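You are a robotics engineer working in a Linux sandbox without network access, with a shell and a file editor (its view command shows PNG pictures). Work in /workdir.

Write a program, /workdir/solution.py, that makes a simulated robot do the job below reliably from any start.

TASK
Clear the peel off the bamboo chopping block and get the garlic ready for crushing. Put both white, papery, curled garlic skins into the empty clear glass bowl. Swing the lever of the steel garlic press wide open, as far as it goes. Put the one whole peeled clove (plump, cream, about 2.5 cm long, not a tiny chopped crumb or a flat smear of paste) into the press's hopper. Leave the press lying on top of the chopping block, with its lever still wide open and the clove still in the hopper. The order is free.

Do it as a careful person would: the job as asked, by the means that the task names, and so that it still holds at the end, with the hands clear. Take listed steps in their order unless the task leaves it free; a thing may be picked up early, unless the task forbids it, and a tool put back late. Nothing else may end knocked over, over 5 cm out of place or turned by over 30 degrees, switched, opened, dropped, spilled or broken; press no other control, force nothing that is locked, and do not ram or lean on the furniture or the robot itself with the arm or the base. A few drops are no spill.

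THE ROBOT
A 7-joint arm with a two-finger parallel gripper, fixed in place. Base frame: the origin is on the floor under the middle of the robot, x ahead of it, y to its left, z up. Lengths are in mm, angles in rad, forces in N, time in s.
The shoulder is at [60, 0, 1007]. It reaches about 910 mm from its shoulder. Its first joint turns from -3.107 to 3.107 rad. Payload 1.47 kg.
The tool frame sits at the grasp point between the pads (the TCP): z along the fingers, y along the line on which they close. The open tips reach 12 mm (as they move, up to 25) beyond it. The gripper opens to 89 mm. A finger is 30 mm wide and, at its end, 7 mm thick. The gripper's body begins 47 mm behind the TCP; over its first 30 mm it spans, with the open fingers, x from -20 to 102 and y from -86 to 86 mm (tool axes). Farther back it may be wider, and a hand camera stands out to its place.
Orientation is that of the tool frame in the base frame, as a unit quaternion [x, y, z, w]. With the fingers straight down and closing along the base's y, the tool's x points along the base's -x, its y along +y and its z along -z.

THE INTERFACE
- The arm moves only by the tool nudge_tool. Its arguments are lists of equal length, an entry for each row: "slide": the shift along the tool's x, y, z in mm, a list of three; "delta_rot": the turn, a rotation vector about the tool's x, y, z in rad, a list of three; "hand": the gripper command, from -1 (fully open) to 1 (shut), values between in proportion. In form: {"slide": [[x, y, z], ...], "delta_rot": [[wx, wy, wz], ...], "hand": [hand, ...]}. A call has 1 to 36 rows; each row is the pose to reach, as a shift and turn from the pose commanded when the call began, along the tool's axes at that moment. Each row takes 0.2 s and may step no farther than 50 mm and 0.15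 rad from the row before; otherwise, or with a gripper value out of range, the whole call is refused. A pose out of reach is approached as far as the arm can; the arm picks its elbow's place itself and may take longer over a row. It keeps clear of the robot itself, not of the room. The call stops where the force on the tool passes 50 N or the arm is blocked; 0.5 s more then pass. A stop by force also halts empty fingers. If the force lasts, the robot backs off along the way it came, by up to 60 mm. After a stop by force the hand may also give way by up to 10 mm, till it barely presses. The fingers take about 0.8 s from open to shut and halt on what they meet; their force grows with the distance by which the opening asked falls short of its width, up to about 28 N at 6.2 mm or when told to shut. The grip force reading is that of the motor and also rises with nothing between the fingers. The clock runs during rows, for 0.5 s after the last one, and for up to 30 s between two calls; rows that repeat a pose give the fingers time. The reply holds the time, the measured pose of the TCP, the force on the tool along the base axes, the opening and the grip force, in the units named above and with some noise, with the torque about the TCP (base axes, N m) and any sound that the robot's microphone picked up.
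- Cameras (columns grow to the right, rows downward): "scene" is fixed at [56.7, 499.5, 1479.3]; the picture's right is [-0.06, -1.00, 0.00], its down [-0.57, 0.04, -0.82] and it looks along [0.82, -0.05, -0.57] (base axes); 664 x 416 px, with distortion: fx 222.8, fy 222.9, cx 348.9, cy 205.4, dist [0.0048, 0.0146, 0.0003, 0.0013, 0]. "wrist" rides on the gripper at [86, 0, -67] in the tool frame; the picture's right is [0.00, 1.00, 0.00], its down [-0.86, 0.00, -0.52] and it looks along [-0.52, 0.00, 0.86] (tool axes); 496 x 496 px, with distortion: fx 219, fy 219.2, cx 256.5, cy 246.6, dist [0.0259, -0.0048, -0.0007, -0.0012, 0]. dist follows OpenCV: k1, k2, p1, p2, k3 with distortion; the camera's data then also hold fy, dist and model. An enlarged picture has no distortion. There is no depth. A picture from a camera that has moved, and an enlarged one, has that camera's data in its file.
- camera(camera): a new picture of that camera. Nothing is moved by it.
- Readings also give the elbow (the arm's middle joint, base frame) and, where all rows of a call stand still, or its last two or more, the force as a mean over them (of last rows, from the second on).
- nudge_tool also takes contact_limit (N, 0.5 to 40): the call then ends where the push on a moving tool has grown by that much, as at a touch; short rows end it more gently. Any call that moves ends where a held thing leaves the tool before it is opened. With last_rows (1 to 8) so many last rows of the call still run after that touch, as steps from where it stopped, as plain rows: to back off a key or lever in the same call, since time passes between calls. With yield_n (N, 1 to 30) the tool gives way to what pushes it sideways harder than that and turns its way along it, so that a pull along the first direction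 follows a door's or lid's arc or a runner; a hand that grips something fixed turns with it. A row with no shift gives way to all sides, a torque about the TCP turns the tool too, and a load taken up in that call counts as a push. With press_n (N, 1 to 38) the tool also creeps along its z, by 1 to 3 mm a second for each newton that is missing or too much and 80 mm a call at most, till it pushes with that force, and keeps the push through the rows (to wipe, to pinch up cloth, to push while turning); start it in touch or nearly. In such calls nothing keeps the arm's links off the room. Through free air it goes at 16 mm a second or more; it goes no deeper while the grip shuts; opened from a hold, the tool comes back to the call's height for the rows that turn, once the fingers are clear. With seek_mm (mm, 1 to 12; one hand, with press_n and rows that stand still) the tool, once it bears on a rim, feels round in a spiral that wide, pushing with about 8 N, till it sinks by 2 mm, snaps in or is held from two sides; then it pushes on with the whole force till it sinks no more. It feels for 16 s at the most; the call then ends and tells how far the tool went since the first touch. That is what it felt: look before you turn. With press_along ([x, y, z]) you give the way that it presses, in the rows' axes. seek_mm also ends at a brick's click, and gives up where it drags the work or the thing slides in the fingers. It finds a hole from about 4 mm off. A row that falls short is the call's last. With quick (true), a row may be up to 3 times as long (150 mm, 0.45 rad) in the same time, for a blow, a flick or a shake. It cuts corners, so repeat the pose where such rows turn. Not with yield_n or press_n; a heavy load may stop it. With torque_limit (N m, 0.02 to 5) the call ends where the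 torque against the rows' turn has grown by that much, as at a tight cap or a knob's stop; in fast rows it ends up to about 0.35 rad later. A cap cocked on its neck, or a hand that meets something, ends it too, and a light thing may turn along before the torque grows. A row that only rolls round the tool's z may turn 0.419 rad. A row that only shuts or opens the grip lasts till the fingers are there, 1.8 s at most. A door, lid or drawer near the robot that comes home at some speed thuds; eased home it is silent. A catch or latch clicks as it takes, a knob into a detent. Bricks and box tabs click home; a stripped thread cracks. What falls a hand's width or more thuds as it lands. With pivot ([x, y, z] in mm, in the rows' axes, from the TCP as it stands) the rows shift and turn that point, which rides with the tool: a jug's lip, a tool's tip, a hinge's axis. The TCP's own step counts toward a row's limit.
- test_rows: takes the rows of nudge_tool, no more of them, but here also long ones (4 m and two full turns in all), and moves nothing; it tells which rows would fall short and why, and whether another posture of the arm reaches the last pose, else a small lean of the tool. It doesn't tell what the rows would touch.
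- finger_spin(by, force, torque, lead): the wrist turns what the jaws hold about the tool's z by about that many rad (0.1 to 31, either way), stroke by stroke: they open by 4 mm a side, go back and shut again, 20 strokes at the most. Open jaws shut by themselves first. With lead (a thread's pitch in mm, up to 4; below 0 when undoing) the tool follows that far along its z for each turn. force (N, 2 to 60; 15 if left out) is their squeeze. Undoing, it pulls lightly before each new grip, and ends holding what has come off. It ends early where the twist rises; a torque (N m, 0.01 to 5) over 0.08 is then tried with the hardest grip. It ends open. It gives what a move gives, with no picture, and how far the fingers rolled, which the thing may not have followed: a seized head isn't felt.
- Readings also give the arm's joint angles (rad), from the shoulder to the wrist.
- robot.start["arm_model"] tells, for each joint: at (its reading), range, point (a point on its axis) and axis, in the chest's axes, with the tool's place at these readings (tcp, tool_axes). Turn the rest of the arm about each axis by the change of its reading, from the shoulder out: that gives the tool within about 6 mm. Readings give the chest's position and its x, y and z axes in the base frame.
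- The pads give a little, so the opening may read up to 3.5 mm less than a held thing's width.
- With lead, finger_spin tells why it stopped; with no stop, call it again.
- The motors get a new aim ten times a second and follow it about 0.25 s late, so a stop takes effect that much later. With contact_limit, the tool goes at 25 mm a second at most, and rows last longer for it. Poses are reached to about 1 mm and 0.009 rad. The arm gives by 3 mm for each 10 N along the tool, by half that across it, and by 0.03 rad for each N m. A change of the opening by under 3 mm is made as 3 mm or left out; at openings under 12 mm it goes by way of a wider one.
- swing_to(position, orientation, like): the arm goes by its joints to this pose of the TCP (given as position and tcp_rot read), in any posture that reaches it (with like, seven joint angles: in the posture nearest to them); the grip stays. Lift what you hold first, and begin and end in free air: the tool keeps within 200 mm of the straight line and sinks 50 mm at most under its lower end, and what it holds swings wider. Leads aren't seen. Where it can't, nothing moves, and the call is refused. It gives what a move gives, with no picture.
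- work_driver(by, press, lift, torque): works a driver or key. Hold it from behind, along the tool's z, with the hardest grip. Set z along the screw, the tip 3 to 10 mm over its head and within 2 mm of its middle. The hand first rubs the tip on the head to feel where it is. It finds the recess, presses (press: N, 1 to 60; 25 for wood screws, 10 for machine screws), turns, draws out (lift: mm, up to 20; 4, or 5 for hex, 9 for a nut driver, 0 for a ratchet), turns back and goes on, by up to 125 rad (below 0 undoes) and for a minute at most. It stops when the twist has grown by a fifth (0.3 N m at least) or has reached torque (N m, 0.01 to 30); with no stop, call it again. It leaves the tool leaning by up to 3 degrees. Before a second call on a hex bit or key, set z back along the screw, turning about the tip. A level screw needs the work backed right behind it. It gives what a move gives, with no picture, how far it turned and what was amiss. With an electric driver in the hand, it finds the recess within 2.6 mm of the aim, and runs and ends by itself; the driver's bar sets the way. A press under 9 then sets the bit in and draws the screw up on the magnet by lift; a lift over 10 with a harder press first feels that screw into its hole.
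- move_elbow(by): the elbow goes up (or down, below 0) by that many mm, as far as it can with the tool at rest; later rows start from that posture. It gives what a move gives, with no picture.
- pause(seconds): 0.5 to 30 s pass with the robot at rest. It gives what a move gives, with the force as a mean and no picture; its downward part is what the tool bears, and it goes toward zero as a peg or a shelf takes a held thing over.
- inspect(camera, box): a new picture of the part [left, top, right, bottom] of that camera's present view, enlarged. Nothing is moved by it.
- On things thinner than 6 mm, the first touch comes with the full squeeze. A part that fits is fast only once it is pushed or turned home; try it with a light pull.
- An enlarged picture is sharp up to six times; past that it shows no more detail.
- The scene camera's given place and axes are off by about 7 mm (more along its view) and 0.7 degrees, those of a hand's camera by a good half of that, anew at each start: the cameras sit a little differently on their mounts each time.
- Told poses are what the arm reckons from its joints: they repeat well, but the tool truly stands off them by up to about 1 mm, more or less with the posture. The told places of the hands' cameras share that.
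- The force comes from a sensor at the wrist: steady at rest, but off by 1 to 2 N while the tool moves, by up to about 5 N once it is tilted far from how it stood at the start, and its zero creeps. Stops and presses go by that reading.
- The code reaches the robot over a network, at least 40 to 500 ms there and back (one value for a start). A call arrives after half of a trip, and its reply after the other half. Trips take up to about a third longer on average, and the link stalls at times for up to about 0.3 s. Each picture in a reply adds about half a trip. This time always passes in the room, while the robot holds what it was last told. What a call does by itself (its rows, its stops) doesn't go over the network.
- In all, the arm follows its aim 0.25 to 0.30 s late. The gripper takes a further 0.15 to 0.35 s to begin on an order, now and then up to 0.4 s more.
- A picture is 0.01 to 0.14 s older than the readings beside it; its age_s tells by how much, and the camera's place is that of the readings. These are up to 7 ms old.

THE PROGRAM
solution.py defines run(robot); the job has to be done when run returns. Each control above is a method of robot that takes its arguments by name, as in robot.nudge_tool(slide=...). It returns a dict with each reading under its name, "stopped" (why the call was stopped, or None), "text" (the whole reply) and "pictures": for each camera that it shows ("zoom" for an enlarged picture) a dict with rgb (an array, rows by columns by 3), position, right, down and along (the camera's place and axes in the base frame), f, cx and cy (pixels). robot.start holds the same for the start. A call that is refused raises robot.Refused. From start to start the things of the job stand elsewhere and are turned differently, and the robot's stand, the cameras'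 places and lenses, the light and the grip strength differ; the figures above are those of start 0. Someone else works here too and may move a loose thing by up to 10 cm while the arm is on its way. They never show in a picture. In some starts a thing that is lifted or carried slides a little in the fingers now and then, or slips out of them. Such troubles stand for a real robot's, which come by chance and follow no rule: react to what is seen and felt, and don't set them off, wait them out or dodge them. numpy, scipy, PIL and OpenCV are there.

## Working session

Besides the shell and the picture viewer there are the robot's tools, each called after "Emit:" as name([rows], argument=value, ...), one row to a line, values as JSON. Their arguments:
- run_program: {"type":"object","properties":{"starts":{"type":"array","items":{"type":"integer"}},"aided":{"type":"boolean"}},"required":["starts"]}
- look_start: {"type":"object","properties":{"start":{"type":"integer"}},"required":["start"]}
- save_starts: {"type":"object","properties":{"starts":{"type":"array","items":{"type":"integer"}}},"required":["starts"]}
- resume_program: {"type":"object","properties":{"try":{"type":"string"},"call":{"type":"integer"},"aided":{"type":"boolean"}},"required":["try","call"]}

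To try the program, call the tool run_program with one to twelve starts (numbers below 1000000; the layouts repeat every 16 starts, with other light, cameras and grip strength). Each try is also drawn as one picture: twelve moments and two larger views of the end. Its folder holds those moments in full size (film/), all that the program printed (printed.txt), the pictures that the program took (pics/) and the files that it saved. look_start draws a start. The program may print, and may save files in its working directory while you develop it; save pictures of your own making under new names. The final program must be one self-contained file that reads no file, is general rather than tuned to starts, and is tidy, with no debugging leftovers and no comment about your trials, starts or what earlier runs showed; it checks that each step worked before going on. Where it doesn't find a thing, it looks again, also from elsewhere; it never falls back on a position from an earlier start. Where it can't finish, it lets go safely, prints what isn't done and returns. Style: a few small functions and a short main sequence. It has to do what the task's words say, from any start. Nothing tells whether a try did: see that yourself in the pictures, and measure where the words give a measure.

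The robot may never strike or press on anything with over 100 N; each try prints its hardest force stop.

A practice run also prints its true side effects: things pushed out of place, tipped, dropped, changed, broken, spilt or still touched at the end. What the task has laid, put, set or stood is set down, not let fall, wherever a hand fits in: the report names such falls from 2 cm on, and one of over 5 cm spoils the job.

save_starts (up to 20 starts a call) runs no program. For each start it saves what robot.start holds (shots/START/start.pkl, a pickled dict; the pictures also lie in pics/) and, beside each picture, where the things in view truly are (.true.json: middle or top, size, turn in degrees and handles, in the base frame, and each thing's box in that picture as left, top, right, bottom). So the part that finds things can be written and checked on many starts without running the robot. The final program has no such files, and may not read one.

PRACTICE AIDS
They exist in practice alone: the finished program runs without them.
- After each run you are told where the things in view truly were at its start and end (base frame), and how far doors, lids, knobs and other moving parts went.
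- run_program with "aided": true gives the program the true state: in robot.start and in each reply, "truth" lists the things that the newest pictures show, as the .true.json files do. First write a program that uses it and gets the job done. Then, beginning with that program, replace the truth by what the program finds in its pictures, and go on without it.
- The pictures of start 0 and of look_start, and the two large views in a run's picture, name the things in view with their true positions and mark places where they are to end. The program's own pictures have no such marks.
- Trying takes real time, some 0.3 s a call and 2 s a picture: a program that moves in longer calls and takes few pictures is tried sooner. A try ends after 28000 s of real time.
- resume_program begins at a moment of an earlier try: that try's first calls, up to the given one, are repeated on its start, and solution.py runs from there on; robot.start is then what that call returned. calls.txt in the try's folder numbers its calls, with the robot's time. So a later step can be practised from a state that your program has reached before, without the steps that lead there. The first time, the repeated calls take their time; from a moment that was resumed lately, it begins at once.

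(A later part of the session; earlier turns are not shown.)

```bash
cd /workdir; cat -n dev/main.py | sed -n 541,1100p
```

```text
   541	            picture = self.robot.camera(camera="wrist")["pictures"]["wrist"]
   542	        else:
   543	            finder, size = self.finder, self.finder.rgb.shape[0]
   544	            point = finder.tcp + finder.axes @ self.axes.T @ (point[:3] - self.tcp)
   545	            half = np.clip(half * finder.lens[0, 0] / ((point - finder.position) @ finder.frame[:, 2]), size / 12, size / 2)
   546	            middle = np.clip(finder.project(point), half, size - half)
   547	            box = [int(edge) for edge in np.r_[middle - half, middle + half]]
   548	            picture = self.robot.inspect(camera="wrist", box=box)["pictures"]["zoom"]
   549	        return View(picture, self.tcp, self.axes, self.state["opening"], self.mount)
   550	
   551	    def put_camera(self, position, yaw, pitch, jaws=None):
   552	        self.travel(pose_at(position - tool_axes(pose_at(position, yaw, pitch)) @ CAMERA_FROM_TIPS, yaw, pitch), jaws)
   553	
   554	    def look_down(self, point, half, offset=VIEWPOINTS[0], facing=0.0):
   555	        """Looks straight down from a little beside the point, which keeps the glare off it."""
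   556	        position = placed(offset, np.r_[point[:2], self.safe_height + 125, facing])
   557	        position += max(0, 260 - apart(position, self.shoulder)) * heading(self.bearing(position))
   558	        self.put_camera(position, facing + np.pi, -CAMERA_TILT)
   559	        return self.view(point, half)
   560	
   561	    def survey(self, shift):
   562	        views = []
   563	        for offset, yaw, pitch in SURVEY:
   564	            self.put_camera(self.shoulder + offset + shift, yaw, pitch, FULL_OPEN)
   565	            views.append(self.view())
   566	        return views
   567	
   568	
   569	# ---------------------------------------------------------------- what is where
   570	
   571	class Kitchen:
   572	    """The latest sightings, and the ways of looking again."""
   573	
   574	    def __init__(self, arm):
   575	        self.arm, self.bits, self.mishaps, self.doubted, self.grips = arm, [], [], [], []
   576	        self.bowl = self.press = self.lie = self.lever = None
   577	        self.skins_in_bowl, self.loaded = 0, False
   578	        for shift in SURVEY_SHIFTS:
   579	            self.views = arm.survey(shift)
   580	            if self.find_block():
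   581	                return
   582	        raise Missing("the chopping block was not found")
   583	
   584	    def find_block(self):
   585	        self.arm.mount, heights = calibrate(self.views)
   586	        for view in self.views:
   587	            view.hide_hand()
   588	        self.counter = counter_height(heights)
   589	        top = np.r_[WORK_MIDDLE, self.counter + BLOCK_HEIGHT]
   590	        guess, = sweep(self.views, BLOCK, top, WORK_HALF, 1, np.arange(-np.pi / 2, np.pi / 2, 0.035), 4.0)
   591	        found = settle(self.views, BLOCK, guess)
   592	        self.block, self.arm.safe_height = found.place, top[2] + 220
   593	        face = placed(grid(np.zeros(3), BLOCK_HALF - (55, 25), 4), self.block)
   594	        self.wood = np.median(np.concatenate([v.sample(v.tones, face)[v.sample(v.free, face) > 0] for v in self.views]), 0)
   595	        return found.score > 0.25
   596	
   597	    def inside_block(self, points):
   598	        return np.min(BLOCK_HALF - np.abs(relative(points, self.block)[..., :2]), -1)
   599	
   600	    def on_ground(self, point):
   601	        return np.r_[point[:2], self.block[2] if self.inside_block(point[:3]) > 0 else self.counter]
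   602	
   603	    def spots(self, model, middle, known):
   604	        """Where to look for a thing: at the known spots, then wherever older and newer surveys suggest it."""
   605	        yield from known
   606	        for shift in [None] + SURVEY_SHIFTS:
   607	            if shift is not None:
   608	                self.views = self.arm.survey(shift)
   609	            for level in (self.counter, self.block[2]):
   610	                guesses = sweep(self.views, model, np.r_[WORK_MIDDLE, level], WORK_HALF)
   611	                fits = sorted((settle(self.views, model, guess) for guess in guesses), key=lambda fit: -fit.score)
   612	                yield from (placed(middle, fit.place) for fit in fits if self.on_ground(fit.place)[2] == level)
   613	
   614	    def see_bowl(self, view, spot):
   615	        """Tells whether the view shows a see-through bowl near the spot, and notes its place."""
   616	        guess, = sweep([view], BOWL, self.on_ground(spot), 120, 1, [0.0])
   617	        found = settle([view], BOWL, guess)
   618	        rings = (placed(BOWL[0][..., :3] * (size, size, 1), found.place) for size in (0.65, 1.25))
   619	        within, around = (np.median(view.sample(view.tones, ring)[..., 0]) for ring in rings)
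   620	        seen = found.score > 0.55 and abs(within - around) < 0.4
   621	        if seen:
   622	            self.bowl = found.place * [1, 1, 1, 0]
   623	        return seen
   624	
   625	    def find_bowl(self):
   626	        for spot in self.spots(BOWL, np.zeros(3), [] if self.bowl is None else [self.bowl[:3]]):
   627	            if self.see_bowl(self.arm.look_down(spot + BOWL_HEIGHT * UP, 130), spot):
   628	                return
   629	        raise Missing("the bowl was not found")
   630	
   631	    def track_bowl(self):
   632	        """Finds the bowl again, if it can from where the hand is."""
   633	        if not self.see_bowl(self.arm.view(), self.bowl):
   634	            self.find_bowl()
   635	
   636	    def count_skins_in_bowl(self):
   637	        """Goes by the area that is paler than the floor around it; glints are too narrow to count."""
   638	        self.find_bowl()
   639	        floor = self.bowl[:3] + BOWL_FLOOR * UP
   640	        view, points = self.arm.view(floor, 70), grid(floor + 7 * UP, 60, 0.5)
   641	        grey = cv2.cvtColor(view.sample(view.rgb, points), cv2.COLOR_RGB2GRAY)
   642	        pale = np.uint8(grey > 1.12 * cv2.medianBlur(grey, 101))
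   643	        area = cv2.morphologyEx(pale, cv2.MORPH_OPEN, disc(8))[apart(points, floor) < 45].sum() / 4
   644	        self.skins_in_bowl = int(area > 180) + int(area > 520)
   645	
   646	    def fit_press(self, view, spot, lies):
   647	        """The fits near a spot for those ways of lying that the ground there allows."""
   648	        fits = []
   649	        for lie, level in product(lies, (self.counter, self.block[2])):
   650	            for guess in [] if lie.pitch and level > self.counter else sweep([view], lie.model, np.r_[spot[:2], level], 150):
   651	                front, middle, end = (self.on_ground(placed([along, 0, 0], guess))[2] for along in (10, 80, 170))
   652	                if (front - end) * lie.pitch > 0 if lie.pitch else max(front, end) <= middle == level:
   653	                    fits.append(SimpleNamespace(lie=lie, **vars(settle([view], lie.model, guess))))
   654	        return fits
   655	
   656	    def find_press(self):
   657	        middle = np.array([50.0, 0, 0])
   658	        known = [] if self.press is None else [placed(middle, self.press)] + self.mishaps[:1]
   659	        for spot in self.spots(SHUT_PRESS, middle, known):
   660	            for _ in range(2):
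   661	                view = self.arm.look_down(self.on_ground(spot) + 30 * UP, 180, (-90, 0, 0), self.arm.bearing(spot))
   662	                fits = self.fit_press(view, spot, UPRIGHT)
   663	                if not any(fit.score > (0.52 if fit.lie.shut else 0.62) for fit in fits):
   664	                    fits += self.fit_press(view, spot, FALLEN)
   665	                found = max(fits, key=lambda fit: fit.score + 0.06 * abs(fit.lie.side), default=None)
   666	                if found is None or found.score < 0.25:
   667	                    break
   668	                if apart(placed(middle, found.place), spot) < 30 and found.score > 0.42:
   669	                    return self.read_press(view, found)
   670	                spot = placed(middle, found.place)
   671	        raise Missing("the press was not found")
   672	
   673	    def read_press(self, view, found):
   674	        self.press, self.lie, self.lever, self.loaded = found.place, found.lie, 0.0, False
   675	        if not self.lie.shut:
   676	            angles = np.radians(np.arange(40, 151, 2))
   677	            self.lever = max(angles, key=lambda angle: agreement([view], [lever_wire(angle)], found.place[None]))
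   678	            inside = placed(grid(HOPPER - 14 * UP, (13, 11), 0.5), self.press)
   679	            close = self.arm.view(placed(HOPPER, self.press), 60)
   680	            self.loaded = np.mean(close.sample(close.tones, inside)[..., 1] - self.wood[1] > -0.16) > 0.15
   681	
   682	    def still_there(self, model, place, around, least=0.55):
   683	        """Whether a thing, seen from just over one of its points, is in its place; one found there anew is."""
   684	        if any(apart(place, earlier) < 3 for earlier in self.doubted):
   685	            return True
   686	        found = settle([self.arm.view(placed(around, place), 110)], model, place)
   687	        there = found.score > least and apart(placed(around, found.place), placed(around, place)) < 6
   688	        self.doubted = [] if there else [place]
   689	        return there
   690	
   691	    def expect_press(self, around):
   692	        expect(self.still_there(self.lie.model, self.press, around, 0.35 if self.lie.shut else 0.55),
   693	               "the press is no longer where it was")
   694	
   695	    def solids(self):
   696	        """Points on the bowl, the press's body and its lever, as separate convex shapes."""
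   697	        shapes = []
   698	        if self.bowl is not None:
   699	            rim = BOWL[0][:, 0, :3]
   700	            shapes.append(placed(np.concatenate([rim, rim * [0.9, 0.9, 0.5], rim * [0.5, 0.5, 0]]), self.bowl))
   701	        if self.press is not None:
   702	            body = np.concatenate(OPEN_PRESS)[:, 0, :3]
   703	            shapes += [placed(np.concatenate([body, body * [1, 1, 0]]), self.press),
   704	                       placed(lever_wire(self.lever)[:, 0, :3], self.press)]
   705	        return shapes
   706	
   707	    def note_bits(self, view, spot, half):
   708	        """Replaces what is known of the bits around a spot by what the view shows; faint scraps are kept in mind."""
   709	        for shape in self.solids():
   710	            view.hide(shape)
   711	        fresh = []
   712	        for level in (self.counter, self.block[2]):
   713	            for bit in find_bits(view, np.r_[spot[:2], level], half, self.wood):
   714	                sight = bit.place[:3] - view.position
   715	                bit.on_block = self.inside_block(bit.place[:3] + sight * (self.block[2] - level) / sight[2]) > 0
   716	                within = np.abs(bit.place[:2] - spot[:2]).max() < half - 20 and apart(bit.place, self.arm.shoulder) > 220
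   717	                if within and bit.on_block == (level > self.counter) and bit.size[0] < 70:
   718	                    fresh.append(bit)
   719	        kept = [b for b in self.bits if b.kind == "scrap" or np.abs(b.place[:2] - spot[:2]).max() > half - 28]
   720	        self.bits = fresh + [bit for bit in kept if all(apart(bit.place, other.place) > 14 for other in fresh)]
   721	
   722	    def look_for_bits(self, spot, half=140, offset=VIEWPOINTS[0]):
   723	        self.note_bits(self.arm.look_down(self.on_ground(spot), half, offset), spot, half)
   724	
   725	    def quarters(self):
   726	        return list(placed(np.r_[BLOCK_HALF / 2, 0] * [(-1, -1, 0), (1, -1, 0), (1, 1, 0), (-1, 1, 0)], self.block))
   727	
   728	    def note_mishap(self):
   729	        """Remembers where the hand is, if it is down where something may have been lost."""
   730	        spot = self.arm.pose[:3]
   731	        if spot[2] < self.block[2] + 100:
   732	            self.mishaps = [spot] + [other for other in self.mishaps if apart(other, spot) > 60]
   733	
   734	    def known(self, kind, on_block=True):
   735	        """The bits of a kind, the likeliest first."""
   736	        return sorted((b for b in self.bits if b.kind == kind and b.on_block == on_block), key=lambda b: b.misfit)
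   737	
   738	    def search(self, kind):
   739	        """Bits of a kind; with none known, it looks where things went wrong, all over the block and at scraps."""
   740	        for offset in VIEWPOINTS:
   741	            for spot in self.mishaps[:4] + self.quarters():
   742	                if not self.known(kind):
   743	                    self.look_for_bits(spot, offset=offset)
   744	            for scrap in self.known("scrap")[:2]:
   745	                if not self.known(kind):
   746	                    self.look_for_bits(scrap.place, 70, offset)
   747	            found = self.known(kind) or self.known(kind, on_block=False)
   748	            if found:
   749	                return found
   750	        raise Missing(f"no {kind} was found")
   751	
   752	    def same_bit(self, bit, within):
   753	        near = [other for other in self.bits if other.kind == bit.kind and apart(other.place, bit.place) < within]
   754	        expect(near, f"the {bit.kind} is no longer where it was")
   755	        return min(near, key=lambda other: apart(other.place, bit.place))
   756	
   757	    def obstacles(self, bit, kinds=("skin", "clove", "scrap")):
   758	        """Points on the solid things and on the other bits of the given kinds."""
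   759	        others = [bit_outline(b) for b in self.bits if b is not bit and b.kind in kinds and b.score > 3]
   760	        return np.concatenate(self.solids() + [placed(BLOCK[0][:, 0, :3], self.block)] + others)
   761	
   762	
   763	# ---------------------------------------------------------------- picking up bits
   764	
   765	def hand_clearance(pose, opening, points):
   766	    """How far the points stay outside the hand."""
   767	    ahead, across, down = ((points - pose[:3]) @ tool_axes(pose)).T
   768	    gaps = [np.abs(across) - opening / 2 - np.interp(-down, [0, 46, 60, 70], [7, 19, 38, 70]),
   769	            ahead - np.interp(-down, [60, 70], [15, 102]), -ahead - np.interp(-down, [60, 90], [15, 55])]
   770	    return np.min(np.max(gaps, 0)[down < -2], initial=99)
   771	
   772	
   773	def best_grip(kitchen, bit, yaw):
   774	    """A grip clear of the bit's neighbours; if it can be, across its middle, near the yaw and not yet tried."""
   775	    tall, all_around, grips = kitchen.obstacles(bit, ("skin", "clove")), kitchen.obstacles(bit), []
   776	    for twist in np.arange(-np.pi, np.pi, np.pi / 18):
   777	        opening, turned = PINCH_OPEN + 15 * np.sin(twist) ** 2, kitchen.arm.easy_yaw(bit.place, bit.place[3] + twist)
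   778	        for along in (0, -4, 4, -8, 8):
   779	            pose = pose_at(bit.place[:3] + along * heading(turned), turned)
   780	            clearance, leeway = (hand_clearance(pose, opening, points) for points in (tall, all_around))
   781	            repeats = sum(apart(pose, g.pose) < 3 and abs(wrap(pose[3] - g.pose[3], np.pi)) < 0.1 for g in kitchen.grips)
   782	            cost = (12 * abs(wrap(twist, np.pi)) + 0.4 * abs(along) + abs(pose[3] - yaw) + 2 * repeats
   783	                    - np.clip(leeway, 0, 5) - 4 * min(clearance, 0))
   784	            grips.append(SimpleNamespace(pose=pose, along=along, opening=opening, clearance=clearance, cost=cost))
   785	    return min(grips, key=lambda grip: grip.cost)
   786	
   787	
   788	def straddle(kitchen, bit, yaw):
   789	    """Sets the finger tips on the ground on both sides of a bit."""
   790	    arm = kitchen.arm
   791	    kitchen.look_for_bits(bit.place, 90)
   792	    bit = kitchen.same_bit(bit, 70)
   793	    grip = best_grip(kitchen, bit, yaw)
   794	    arm.travel(raised(grip.pose, 45), grip.opening)
   795	    kitchen.note_bits(arm.view(bit.place, 60), bit.place, 55)
   796	    bit = kitchen.same_bit(bit, 6)
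   797	    grip = best_grip(kitchen, bit, grip.pose[3])
   798	    expect(grip.clearance > -4, f"there is no room for the fingers around the {bit.kind}")
   799	    kitchen.grips.append(grip)
   800	    arm.jaws = grip.opening
   801	    arm.follow([raised(grip.pose, 45), raised(grip.pose, 30)], step=15)
   802	    expect(arm.lower(grip.pose[:3], 12) < 5, f"the fingers landed on something beside the {bit.kind}")
   803	    kitchen.bits = [other for other in kitchen.bits if other is not bit]
   804	
   805	
   806	def rake_closer(kitchen):
   807	    """Draws the straddled bit in with the outer finger, to where the hand can take it upright."""
   808	    arm, points = kitchen.arm, kitchen.obstacles(None)
   809	    inward = arm.bearing(arm.pose) + np.pi
   810	    inward += wrap(arm.pose[3] + np.pi / 2 - inward, np.pi)
   811	    ends = [pose_at(arm.pose[:3] + 55 * heading(inward + side), arm.pose[3]) for side in (0, -0.3, 0.3, -0.6, 0.6)]
   812	    room = [min(hand_clearance(end, arm.jaws, points), kitchen.inside_block(end[:3]) - 15, 5) for end in ends]
   813	    arm.follow([ends[np.argmax(room)]], step=4, contact_limit=10)
   814	    arm.shift(3 * heading(inward + np.pi))
   815	    kitchen.look_for_bits(arm.pose, 90)
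   816	
   817	
   818	def pick_up(kitchen, bit, yaw, lift, force):
   819	    """Tells whether the bit is in the fingers; one too far out for a level grip is only drawn closer."""
   820	    straddle(kitchen, bit, yaw)
   821	    if abs(kitchen.arm.axes[2, 1]) > 0.03 and bit.on_block:
   822	        rake_closer(kitchen)
   823	    else:
   824	        kitchen.arm.pinch(lift, force)
   825	    return kitchen.arm.holding
   826	
   827	
   828	# ---------------------------------------------------------------- the skins
   829	
   830	def lay_in_bowl(kitchen):
   831	    arm = kitchen.arm
   832	    for _ in range(4):
   833	        height, yaw = max(kitchen.bowl[2] + BOWL_HEIGHT + 10, kitchen.block[2] + 30), arm.easy_yaw(kitchen.bowl)
   834	        spot = kitchen.bowl[:3] + BOWL_FLOOR * UP + (13 if kitchen.skins_in_bowl else -13) * heading(yaw)
   835	        arm.carry(np.r_[arm.pose[:2], height], step=10)
   836	        arm.carry(np.r_[spot[:2], height], yaw, step=25)
   837	        if not kitchen.still_there(BOWL, kitchen.bowl, BOWL_HEIGHT * UP):
   838	            kitchen.track_bowl()
   839	        elif arm.lower(spot, 25) < 22:
   840	            arm.shift(UP)
   841	            return arm.release()
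   842	    raise Setback("the skin did not get down to the bowl's floor")
   843	
   844	
   845	def clear_skins(kitchen):
   846	    """Takes one more step with the skins; tells whether both were in the bowl already."""
   847	    arm = kitchen.arm
   848	    kitchen.count_skins_in_bowl()
   849	    skins = kitchen.known("skin") if kitchen.skins_in_bowl == 2 else kitchen.search("skin")
   850	    if not skins:
   851	        return True
   852	    skin = min(skins[:2], key=lambda bit: best_grip(kitchen, bit, arm.easy_yaw(bit.place)).cost)
   853	    if pick_up(kitchen, skin, arm.easy_yaw(skin.place), lift=-2, force=8):
   854	        lay_in_bowl(kitchen)
   855	    return False
   856	
   857	
   858	# ---------------------------------------------------------------- the press
   859	
   860	def lever_grip(places, angle):
   861	    """The finger tips and the way of the fingers that hold the lever at an angle."""
   862	    ahead = heading(places[..., 3])
   863	    tips = placed(HINGE, places) + LEVER_GRIP * (np.cos(angle + 0.035) * ahead + np.sin(angle + 0.035) * UP)
   864	    return tips, np.sin(angle - LEVER_SLANT) * ahead - np.cos(angle - LEVER_SLANT) * UP
   865	
   866	
   867	def room_to_open(kitchen, clove, places):
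   868	    """By how much each need of opening and loading the press is met at these places."""
   869	    arm = kitchen.arm
   870	    hinge, end, overhang, behind, beyond = (placed([s, 0, 0], places) for s in (0, PRESS_LENGTH, -140, -200, 300))
   871	    crosswise = np.abs(wrap(places[..., 3] - arm.bearing(places) - np.pi / 2, np.pi))
   872	    return np.array([kitchen.inside_block(hinge) - 40, kitchen.inside_block(end) - 40,
   873	                     off_line(clove, hinge, end) - 55, off_line(clove, hinge, overhang) - 110,
   874	                     off_line(kitchen.bowl, behind, beyond) - BOWL_RADIUS - 40, 150 * (np.pi / 4 - crosswise),
   875	                     arm.spare_reach(*lever_grip(places, 0)) - 8, arm.spare_reach(*lever_grip(places, WIDE_OPEN)) - 8])
   876	
   877	
   878	def room_to_roll(kitchen, clove, places):
   879	    """The same for rolling it upright, with the hand lying low between it and the robot."""
   880	    hinge, end, tips, palm = (placed([s, kitchen.lie.side * y, 0], places)
   881	                              for s, y in ((0, -15), (PRESS_LENGTH, -15), (ROLL_GRIP, 0), (ROLL_GRIP, 140)))
   882	    far, near = (apart(point, kitchen.arm.shoulder) for point in (tips, palm))
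   883	    return np.array([kitchen.inside_block(hinge) - 50, kitchen.inside_block(end) - 50, kitchen.inside_block(palm),
   884	                     off_line(clove, hinge, end) - 65, off_line(clove, tips, palm) - 65,
   885	                     off_line(kitchen.bowl, tips, palm) - BOWL_RADIUS - 110, far - near - 90, far - 490, 600 - far])
   886	
   887	
   888	def best_place(kitchen, room):
   889	    spots = placed(grid(np.zeros(3), BLOCK_HALF - 35, 10).reshape(-1, 3), kitchen.block)
   890	    places = np.concatenate([np.c_[spots, np.full(len(spots), turn)] for turn in np.arange(0, 2 * np.pi, 0.087)])
   891	    end = placed([PRESS_LENGTH, 0, 0], places)
   892	    scraps = [off_line(bit.place, places, end) - bit.size[0] / 2 - 22 for bit in kitchen.bits]
   893	    crowding = np.exp(-room(places) / 12).sum(0) + np.exp(-np.min(scraps, 0, initial=99) / 12)
   894	    return places[crowding.argmin()]
   895	
   896	
   897	def move_press(kitchen, goal):
   898	    """Carries the press and lays it level; an open one is held from the side away from its lever."""
   899	    arm, press, lie = kitchen.arm, kitchen.press, kitchen.lie
   900	    turn, level_grip = wrap(goal[3] - press[3]), shut_lie(lie.side, 0).grip
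   901	    yaw = arm.easy_yaw((press + goal) / 2, press[3] + np.pi + turn / 2, np.pi if lie.shut else 2 * np.pi) - turn / 2
   902	    grip = np.r_[placed(lie.grip, press), yaw, -lie.pitch * heading(press[3])[:2]]
   903	    arm.travel(backed(grip, 70), 52)
   904	    kitchen.expect_press(lie.grip + 23 * UP)
   905	    arm.follow([backed(grip, 45)], step=15)
   906	    expect(arm.follow([grip], step=10, contact_limit=5), "the fingers landed on the press")
   907	    arm.set_jaws(0)
   908	    expect(29 < arm.state["opening"] < 40, "the press is not between the fingers")
   909	    height = max(kitchen.bowl[2] + BOWL_HEIGHT + 12, goal[2] + 25) + level_grip[2]
   910	    target = placed(level_grip, goal)
   911	    arm.carry(np.r_[grip[:2], height], step=15)
   912	    arm.carry(np.r_[target[:2], height], yaw + turn, turn=0.08)
   913	    arm.lower(target, 10, touch=4)
   914	    kitchen.press = goal
   915	    arm.release()
   916	
   917	
   918	def roll_upright(kitchen):
   919	    """Takes a press on its side by the lever, and rolls it about its lower edge to past its balance."""
   920	    arm, press, side = kitchen.arm, kitchen.press, kitchen.lie.side
   921	    yaw, lean = arm.easy_yaw(press, press[3], np.pi), heading(press[3] - side * np.pi / 2)[:2]
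   922	    arc = [np.r_[placed(Rotation.from_euler("x", -side * angle).apply([ROLL_GRIP, -40 * side, 8]), press), yaw, angle * lean]
   923	           for angle in np.linspace(0, np.radians(70), 15)]
   924	    arm.travel(raised(arc[0], 70), 22)
   925	    kitchen.expect_press((ROLL_GRIP, -40 * side, 20))
   926	    expect(arm.follow(arc[:1], step=10, contact_limit=4), "the fingers landed on the press")
   927	    arm.set_jaws(0)
   928	    expect(arm.holding, "the lever is not between the fingers")
   929	    arm.follow(arc[1:])
   930	    arm.set_jaws(22)
   931	    arm.shift(-40 * arm.axes[:, 2], step=4)
   932	    arm.follow([raised(arc[0], 130)])
   933	
   934	
   935	def swing_lever(kitchen):
   936	    arm, press = kitchen.arm, kitchen.press
   937	    yaw = arm.easy_yaw(press, press[3])
   938	    arc = [pose_at(lever_grip(press, angle)[0], yaw, angle - LEVER_SLANT)
   939	           for angle in np.linspace(kitchen.lever, WIDE_OPEN + 0.017, 29)]
   940	    arm.travel(backed(arc[0], 75), 45)
   941	    if kitchen.lie.shut:
   942	        kitchen.expect_press((LEVER_GRIP, 0, 40))
   943	    if arm.follow(arc[:1], step=8, contact_limit=5):
   944	        arm.set_jaws(0)
   945	        if 15 < arm.state["opening"] < 25:
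   946	            arm.follow(arc[1:])
   947	    arm.set_jaws(45)
   948	    arm.shift(-75 * arm.axes[:, 2])
   949	
   950	
   951	def load_clove(kitchen, clove):
   952	    """Brings the clove in from the handle's side, away from the raised lever, and lets it go on the hopper's rim."""
   953	    arm = kitchen.arm
   954	    if not pick_up(kitchen, clove, arm.easy_yaw(kitchen.press, kitchen.press[3] + np.pi), lift=2, force=6):
   955	        return
   956	    height = kitchen.block[2] + HOPPER[2] + 10
   957	    arm.carry(np.r_[arm.pose[:2], height], step=10)
   958	    along, across, _ = relative(arm.pose[:3], kitchen.press)
   959	    arm.carry(placed([max(along, 45), across, HOPPER[2] + 10], kitchen.press), step=15)
   960	    for _ in range(3):
   961	        yaw = arm.easy_yaw(kitchen.press, kitchen.press[3] + np.pi)
   962	        arm.carry(placed([45, np.copysign(50, across), HOPPER[2] + 10], kitchen.press), yaw, step=15)
   963	        press = kitchen.press
   964	        if kitchen.still_there(OPEN_PRESS, press, HOPPER):
   965	            rim = HOPPER - (kitchen.grips[-1].along, 0, 0)
   966	            arm.carry(placed(rim + (8, 0, 10), press), step=10, contact_limit=4)
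   967	            arm.carry(placed(rim + 8 * UP, press), step=10, contact_limit=4)
   968	            arm.lower(placed(rim, press), 6)
   969	            arm.shift(1.5 * UP)
   970	            arm.release()
   971	            kitchen.note_mishap()
   972	            return arm.shift(15 * heading(press[3]) + 40 * UP, step=15)
   973	        kitchen.find_press()
   974	        arm.travel(pose_at(placed([45, np.copysign(50, across), HOPPER[2] + 10], kitchen.press), yaw))
   975	    raise Setback("the press does not stay in sight")
   976	
   977	
   978	def press_on_block(kitchen):
   979	    ends = [[-5, 0, 0], [PRESS_LENGTH, 0, 0]]
   980	    return (kitchen.press is not None and kitchen.press[2] > kitchen.counter
   981	            and kitchen.inside_block(placed(ends, kitchen.press)).min() > 10)
   982	
   983	
   984	def lever_open(kitchen):
   985	    return kitchen.lever is not None and kitchen.lever > WIDE_OPEN - 0.1
   986	
   987	
   988	def ready_press(kitchen):
   989	    """Takes one more step with the press; tells whether it lay open and loaded on the block already."""
   990	    kitchen.find_press()
   991	    if press_on_block(kitchen) and lever_open(kitchen) and kitchen.loaded:
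   992	        return True
   993	    clove = None if kitchen.loaded else kitchen.search("clove")[0]
   994	    room = partial(room_to_roll if kitchen.lie.side else room_to_open, kitchen, clove.place if clove else kitchen.bowl)
   995	    goal = best_place(kitchen, room)
   996	    if not press_on_block(kitchen):
   997	        move_press(kitchen, goal)
   998	    elif lever_open(kitchen) and (best_grip(kitchen, clove, np.pi).clearance > 0 or apart(goal, kitchen.press) < 10):
   999	        load_clove(kitchen, clove)
  1000	    elif lever_open(kitchen) or room(kitchen.press).min() < min(room(goal).min(), 0) - 15:
  1001	        move_press(kitchen, goal)
  1002	    elif kitchen.lie.side:
  1003	        roll_upright(kitchen)
  1004	    else:
  1005	        swing_lever(kitchen)
  1006	    return False
  1007	
  1008	
  1009	# ---------------------------------------------------------------- the job
  1010	
  1011	def achieve(kitchen, step, tries):
  1012	    for _ in range(tries):
  1013	        try:
  1014	            if step(kitchen):
  1015	                return
  1016	        except (Setback, kitchen.arm.robot.Refused) as setback:
  1017	            print(f"Setback: {setback}.")
  1018	            kitchen.note_mishap()
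  1019	            kitchen.arm.let_go()
  1020	            if isinstance(setback, Missing):
  1021	                return
  1022	
  1023	
  1024	def report(kitchen):
  1025	    goals = {"both skins in the bowl": kitchen.skins_in_bowl == 2, "the press on the block": press_on_block(kitchen),
  1026	             "the lever wide open": lever_open(kitchen), "the clove in the hopper": kitchen.loaded}
  1027	    missing = [goal for goal, met in goals.items() if not met]
  1028	    print("Not done: " + ", ".join(missing) + "." if missing else "Done: " + ", ".join(goals) + ".")
  1029	
  1030	
  1031	def run(robot):
  1032	    arm = Arm(robot)
  1033	    try:
  1034	        kitchen = Kitchen(arm)
  1035	        for spot in kitchen.quarters():
  1036	            kitchen.look_for_bits(spot)
  1037	    except (Setback, robot.Refused) as setback:
  1038	        print(f"Nothing is done: {setback}.")
  1039	        return arm.let_go()
  1040	    achieve(kitchen, clear_skins, 12)
  1041	    achieve(kitchen, ready_press, 12)
  1042	    report(kitchen)
```

```bash
cd /workdir; cat tmp/b.py; echo ------; cat tmp/f2.py; echo ------; cat dev/inject.py; echo -----; cat dev/lab.py; echo ------; cat dev/debug.py; echo -----; cat dev/brief.sh; cat build.sh; ls
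```

```text
exec(open('dev/lab.py').read())
ims=[]
for r,t0,n in (('037_start2027',295,6),('037_start2024',640,6)):
    S=[s for s in load('runs/'+r) if s['t']>t0 and s['tag']!='find_press' and s['tag']!='read_press'][:n]
    for s in S:
        v=s['mk'](); K=Kitchen.__new__(Kitchen); K.__dict__.update(s['kitchen'])
        for sh in K.solids(): v.hide(sh)
        c=T(s,'peeled garlic clove'); c=np.array(c[0]['centre']) if c else np.zeros(3)
        half=55 if s['half']==60 else s['half']
        bits=find_bits(v,np.r_[s['point'][:2],K.block[2]],half,K.wood)
        print(r,s['tag'],round(s['t']),s['half'],[(b.kind,b.looks.round(2),round(b.score,1),round(b.misfit,1)) for b in bits if apart(b.place,c)<20])
        im=bgr(v); cv2.drawContours(im,outlines(v.free),-1,(255,0,0),1); ims.append(im)
montage(ims,4,size=340)
------

# ======== fault injection for practice (not part of the final program) ========
# FAULTS: {layout key: {(function, nth carry in it, nth time): fraction of the way at which the jaws open}}
_carry=Arm.carry; COUNT={}
def carry(arm,tips,yaw=None,**how):
    fr=[f for f in traceback.extract_stack() if f.name in('lay_in_bowl','move_press','load_clove')][-1]
    if COUNT.get('fr')!=(fr.name,ENTERED[0]): COUNT['fr']=(fr.name,ENTERED[0]); COUNT['k']=0; COUNT[fr.name]=COUNT.get(fr.name,0)+1
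    COUNT['k']+=1
    rule=FAULTS.get((fr.name,COUNT[fr.name],COUNT['k']))
    if rule is not None:
        a=arm.pose; b=np.r_[tips,a[3] if yaw is None else yaw]
        f=rule(a[:3],b[:3]) if callable(rule) else rule
        _carry(arm,a[:3]+f*(b[:3]-a[:3]),a[3]+f*(b[3]-a[3]),**how)
        j=arm.jaws; arm.set_jaws(arm.state['opening']+14); arm.set_jaws(arm.jaws)
        print('   INJECTED drop at',arm.pose[:4].round(1),'inside block',KIT.inside_block(arm.pose[:3]).round())
        raise Setback('injected')
    return _carry(arm,tips,yaw,**how)
Arm.carry=carry; ENTERED=[0]
def _count(name):
    f=globals()[name]
    def g(*a,**k): ENTERED[0]+=1; return f(*a,**k)
    globals()[name]=g
for n in('lay_in_bowl','move_press','load_clove'): _count(n)
def at_edge(d):
    def rule(a,b):
        f=np.linspace(0,1,200); x=KIT.inside_block(a+f[:,None]*(b-a))
        return f[np.argmin(np.abs(x-d))]
    return rule
FAULTS={('lay_in_bowl',1,2):at_edge(-22),('load_clove',1,4):0.55}
------

# ======== fault injection for practice (not part of the final program) ========
# FAULTS: {layout key: {(function, nth carry in it, nth time): fraction of the way at which the jaws open}}
_carry=Arm.carry; COUNT={}
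def carry(arm,tips,yaw=None,**how):
    fr=[f for f in traceback.extract_stack() if f.name in('lay_in_bowl','move_press','load_clove')][-1]
    if COUNT.get('fr')!=(fr.name,ENTERED[0]): COUNT['fr']=(fr.name,ENTERED[0]); COUNT['k']=0; COUNT[fr.name]=COUNT.get(fr.name,0)+1
    COUNT['k']+=1
    rule=FAULTS.get((fr.name,COUNT[fr.name],COUNT['k']))
    if rule is not None:
        a=arm.pose; b=np.r_[tips,a[3] if yaw is None else yaw]
        f=rule(a[:3],b[:3]) if callable(rule) else rule
        _carry(arm,a[:3]+f*(b[:3]-a[:3]),a[3]+f*(b[3]-a[3]),**how)
        j=arm.jaws; arm.set_jaws(arm.state['opening']+14); arm.set_jaws(arm.jaws)
        print('   INJECTED drop at',arm.pose[:4].round(1),'inside block',KIT.inside_block(arm.pose[:3]).round())
        raise Setback('injected')
    return _carry(arm,tips,yaw,**how)
Arm.carry=carry; ENTERED=[0]
def _count(name):
    f=globals()[name]
    def g(*a,**k): ENTERED[0]+=1; return f(*a,**k)
    globals()[name]=g
for n in('lay_in_bowl','move_press','load_clove'): _count(n)
def at_edge(d):
    def rule(a,b):
        f=np.linspace(0,1,200); x=KIT.inside_block(a+f[:,None]*(b-a))
        return f[np.argmin(np.abs(x-d))]
    return rule
-----
import sys,glob,pickle
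exec(open('/workdir/dev/main.py').read())
np.set_printoptions(precision=2,suppress=True,linewidth=190)
def load(run):
    S=pickle.load(open(run+'/shots.pkl','rb'))
    for s in S:
        st=s['state']; s['mk']=lambda s=s,st=st:View(s['pic'],np.array(st['position']),Rotation.from_quat(st['tcp_rot']).as_matrix(),st['opening'],s['mount'])
    return S
def T(s,n): return [t for t in s['truth'] if t['name']==n]
def true_press(s):
    l,t=T(s,'garlic press lever'),T(s,'garlic press')
    if l and t: return np.r_[l[0]['pivot'][:2],l[0]['pivot'][2]-36,np.radians(t[0]['yaw'])],l[0]['now']
    return None,None
def bgr(v,k=1): return cv2.resize(v.rgb[...,::-1],None,fx=k,fy=k,interpolation=cv2.INTER_CUBIC).copy()
def draw(im,v,strokes,place,col=(0,0,255),k=1):
    for a,b in ((v.project(placed(strokes,place))+0.5)*k-0.5)[strokes[:,0,3]>0]: cv2.line(im,tuple((a*16).astype(int)),tuple((b*16).astype(int)),col,1,cv2.LINE_AA,4)
def montage(ims,cols,name='tmp/m.png',size=None):
    ims=[cv2.resize(i,(size,size),interpolation=cv2.INTER_AREA) if size else i for i in ims]
    while len(ims)%cols: ims.append(np.zeros_like(ims[0]))
    cv2.imwrite(name,np.vstack([np.hstack(ims[i:i+cols]) for i in range(0,len(ims),cols)]))
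def heat(x,top): return cv2.applyColorMap(np.clip(x/top*255,0,255).astype(np.uint8),cv2.COLORMAP_TURBO)
def true_lie(s):
    t,l=T(s,'garlic press')[0],T(s,'garlic press lever')[0]; h=np.radians(t['yaw']); piv=np.array(l['pivot'])
    side=0 if t['tilt']<45 else int(-np.sign(l['axis'][2]))
    pitch=0.042 if side else np.radians(t['tilt'])*np.sign(piv[2]-l['handles'][0][2]+0.1)
    turn=Rotation.from_euler("xy", [side * np.pi / 2, pitch]).as_matrix()
    place=np.r_[piv-placed(turn@HINGE,[0,0,0,h]),h]; place[2]=s['kitchen']['counter'] if t['foot_top_z'][0]<905 else s['kitchen']['block'][2]
    return side,pitch,place
------


# ======== development wrapper (not part of the final program) ========
import pickle, sys, traceback, contextlib, time
SHOTS=[]; LAST={}
_run=run
class Spy:
    def __init__(s,r): s.r=r; s.start=r.start; s.Refused=r.Refused; s.truth=r.start.get('truth',[]); s.t=0; s.n=0; s.low=(9999,0); s.q=np.zeros(7); s.sw=[]
    def __getattr__(s,n):
        def call(**k):
            t0=s.t
            try: r=getattr(s.r,n)(**k)
            except s.Refused as e: print('      REFUSED',n,str(e)[:150]); raise
            if n in('camera','inspect'):
                s.pic=list(r['pictures'].values())[0]; s.truth=r.get('truth',[])
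                for nm in ('glass scraps bowl','garlic press','peeled garlic clove','garlic skin'):
                    c=sorted(tuple(t['centre']) for t in s.truth if t['name']==nm)
                    for p in c:
                        if nm in LAST and min(np.linalg.norm(np.subtract(p,q)) for q in LAST[nm])>5: print(f'      ~{nm} now {p}',[(t['yaw'],t['tilt']) for t in s.truth if t['name']==nm and tuple(t['centre'])==p])
                    if c: LAST[nm]=(c+LAST.get(nm,[]))[:2] if nm=='garlic skin' and len(c)<2 else c
            else:
                s.t=r.get('time_s',s.t)
                if r['stopped'] and 'as much as' not in r['stopped']: print('      STOP',r['stopped'][11:60],np.round(r['position']),r['opening'],r['gripper_force'])
            s.n+=1
            if 'elbow' in r: s.low=min(s.low,(r['elbow'][2],r['elbow'][0])); s.q=np.maximum(s.q,np.abs(r['joint angles']))
            if n=='swing_to': s.sw.append(r['time_s']-t0)
            return r
        return call
def _wrap(owner,name,after):
    f=getattr(owner,name) if owner else globals()[name]
    def g(*a,**k):
        r=f(*a,**k)
        try: after(r,*a,**k)
        except Exception: traceback.print_exc(file=sys.stdout)
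        return r
    setattr(owner,name,g) if owner else globals().__setitem__(name,g)
def _enter(name):
    f=globals()[name]
    def g(*a,**k):
        print(f'[{SPY.t:.0f}s #{getattr(SPY,"n",0)}] {name}',*[np.round(x,2) for x in a[1:2] if isinstance(x,np.ndarray)]); return f(*a,**k)
    globals()[name]=g
def _T(n): return [t for t in SPY.truth if t['name']==n]
def _view(v,arm,point=None,half=None):
    if half==180: SPY.nf=len(FITS)
    names=[f.name for f in traceback.extract_stack()[:-2] if f.name not in('g','look_down','look_for_bits')]
    SHOTS.append(dict(tag=names[-1],stack=names[-3:],pic=SPY.pic,truth=SPY.truth,point=point,half=half,mount=arm.mount,t=SPY.t,kitchen={k:x for k,x in getattr(KIT,'__dict__',{}).items() if k in('block','counter','wood','bowl','press','lever')},state={k:x for k,x in arm.state.items() if k not in('truth','pictures')}))
def _perr(p):
    l,t=_T('garlic press lever'),_T('garlic press')
    if not(l and t): return ''
    tp=np.r_[l[0]['pivot'][:2],p[2],np.radians(t[0]['yaw'])]
    return f"err {relative(placed(HOPPER,p),tp)[:2].__sub__([25,0]).round(1)} {np.degrees(wrap(p[3]-tp[3])):.1f}deg true lever {l[0]['now']} tilt {t[0]['tilt']}"
def _berr(p): return ' '.join(str((p[:2]-t['centre'][:2]).round(1)) for t in _T('glass scraps bowl'))
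def _settle(r,views,model,place): FITS.append(r)
FITS=[]; KIT=None
def _block(r,k):
    global KIT; KIT=k
    print('block',k.block.round(2),'score',round(FITS[-1].score,2),'mount',k.arm.mount.round(3),[t['top'] for s in SHOTS for t in s['truth'] if t['name']=='chopping block top'][:1])
def _note(r,k,view,spot,half):
    for b in k.bits:
        if b.kind!='scrap' and not hasattr(b,'told'):
            b.told=1; ts=[t for t in SPY.truth if 'centre' in t and 'garlic' in t['name'] and 'press' not in t['name']]
            t=min(ts,key=lambda t:apart(b.place,np.array(t['centre']))) if ts else None
            print('   bit',b.kind,b.place[:3].round(),b.looks.round(2),f'sc {b.score:.1f} mf {b.misfit:.1f}',*([t['name'][-5:],(b.place[:2]-t['centre'][:2]).round(1),round(np.degrees(wrap(b.place[3]-np.radians(t.get('yaw',0)),np.pi)))] if t else []))
_wrap(Arm,'view',_view); _wrap(None,'settle',_settle); _wrap(Kitchen,'find_block',_block); _wrap(Kitchen,'note_bits',_note)
_wrap(Kitchen,'find_bowl',lambda r,k:print('   bowl',k.bowl[:3].round(),round(FITS[-1].score,2),_berr(k.bowl)))
_wrap(Kitchen,'count_skins_in_bowl',lambda r,k:print('   in bowl',k.skins_in_bowl,'true',sum(apart(np.array(t['centre']),k.bowl)<60 for t in _T('garlic skin'))))
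_wrap(Kitchen,'read_press',lambda r,k,v,f:print('   press',k.press.round(2),round(f.score,2),round(max([x.score for x in FITS[SPY.nf:] if x.model is not f.model or apart(x.place,f.place)>10]+[0]),2),'lie',k.lie.side,k.lie.pitch,'lever',round(np.degrees(k.lever)),'loaded',k.loaded,_perr(k.press)))
_wrap(Kitchen,'still_there',lambda r,k,m,p,*a:print('   there?',r,round(FITS[-1].score,2),(FITS[-1].place-p).round(2),_berr(FITS[-1].place) if m is BOWL else _perr(FITS[-1].place)))
_wrap(Arm,'lower',lambda r,a,*x,**k:print('   lower',round(r,1),a.pose[:3].round(1),'lean',round(np.degrees(np.hypot(*a.pose[4:])),1),'q7',a.state['joint angles'][6],'open',a.state['opening'],a.state['gripper_force']))
_wrap(Arm,'pinch',lambda r,a,*l:print('   pinch',round(a.jaws,1),a.state['opening'],a.state['gripper_force'],'z',a.pose[2].round(1)))
_wrap(Arm,'follow',lambda r,a,poses,**k:r or a.state['stopped'] or print('      SHORT',(a.pose-a.in_reach(poses[-1])).round(2),a.pose.round(2),np.round(a.state['joint angles'],2)))
for n in('straddle','rake_closer','lay_in_bowl','move_press','roll_upright','swing_lever','load_clove'): _enter(n)
def run(robot):
    global SPY; SPY=Spy(robot)
    if 'wrist' not in robot.start.get('pictures',{}): SPY.start=dict(robot.start if 'position' in robot.start else robot.pause(seconds=0.5),pictures=robot.camera(camera='wrist')['pictures'],arm_model={'point':[[60.,0,0]]})
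    np.set_printoptions(suppress=True,linewidth=200)
    with open('log.txt','w') as f, contextlib.redirect_stdout(f):
        try: _run(SPY)
        except Exception: traceback.print_exc(file=f)
        print(f'end {SPY.t:.0f}s, {len(SHOTS)} pictures, elbow {SPY.low} q {SPY.q.round(1)} swings {len(SPY.sw)} {np.sum(SPY.sw):.0f}s')
    pickle.dump(SHOTS,open('shots.pkl','wb'))
    print(''.join(dict.fromkeys(l for l in open('log.txt') if l.startswith(('Setback','Done','Not','end','Trace')))))
-----
#!/bin/sh
# brief.sh NNN : only the unusual lines of the logs
for r in /workdir/runs/$1*; do echo "== ${r##*/}"; grep -E "STOP|SHORT|Setback|Trace|Error|Not done|there\? False|rake_|~glass|in bowl (0 true [12]|1 true [02]|2 true [01])|^end" $r/log.txt | cut -c1-${2:-190} | head -${3:-14}; done
#!/bin/sh
cd /workdir; cat dev/main.py dev/debug.py $1 > solution.py; python3 -c "exec(open('solution.py').read())"
build.sh
dev
pics
runs
shots
solution.py
start0
tmp
```

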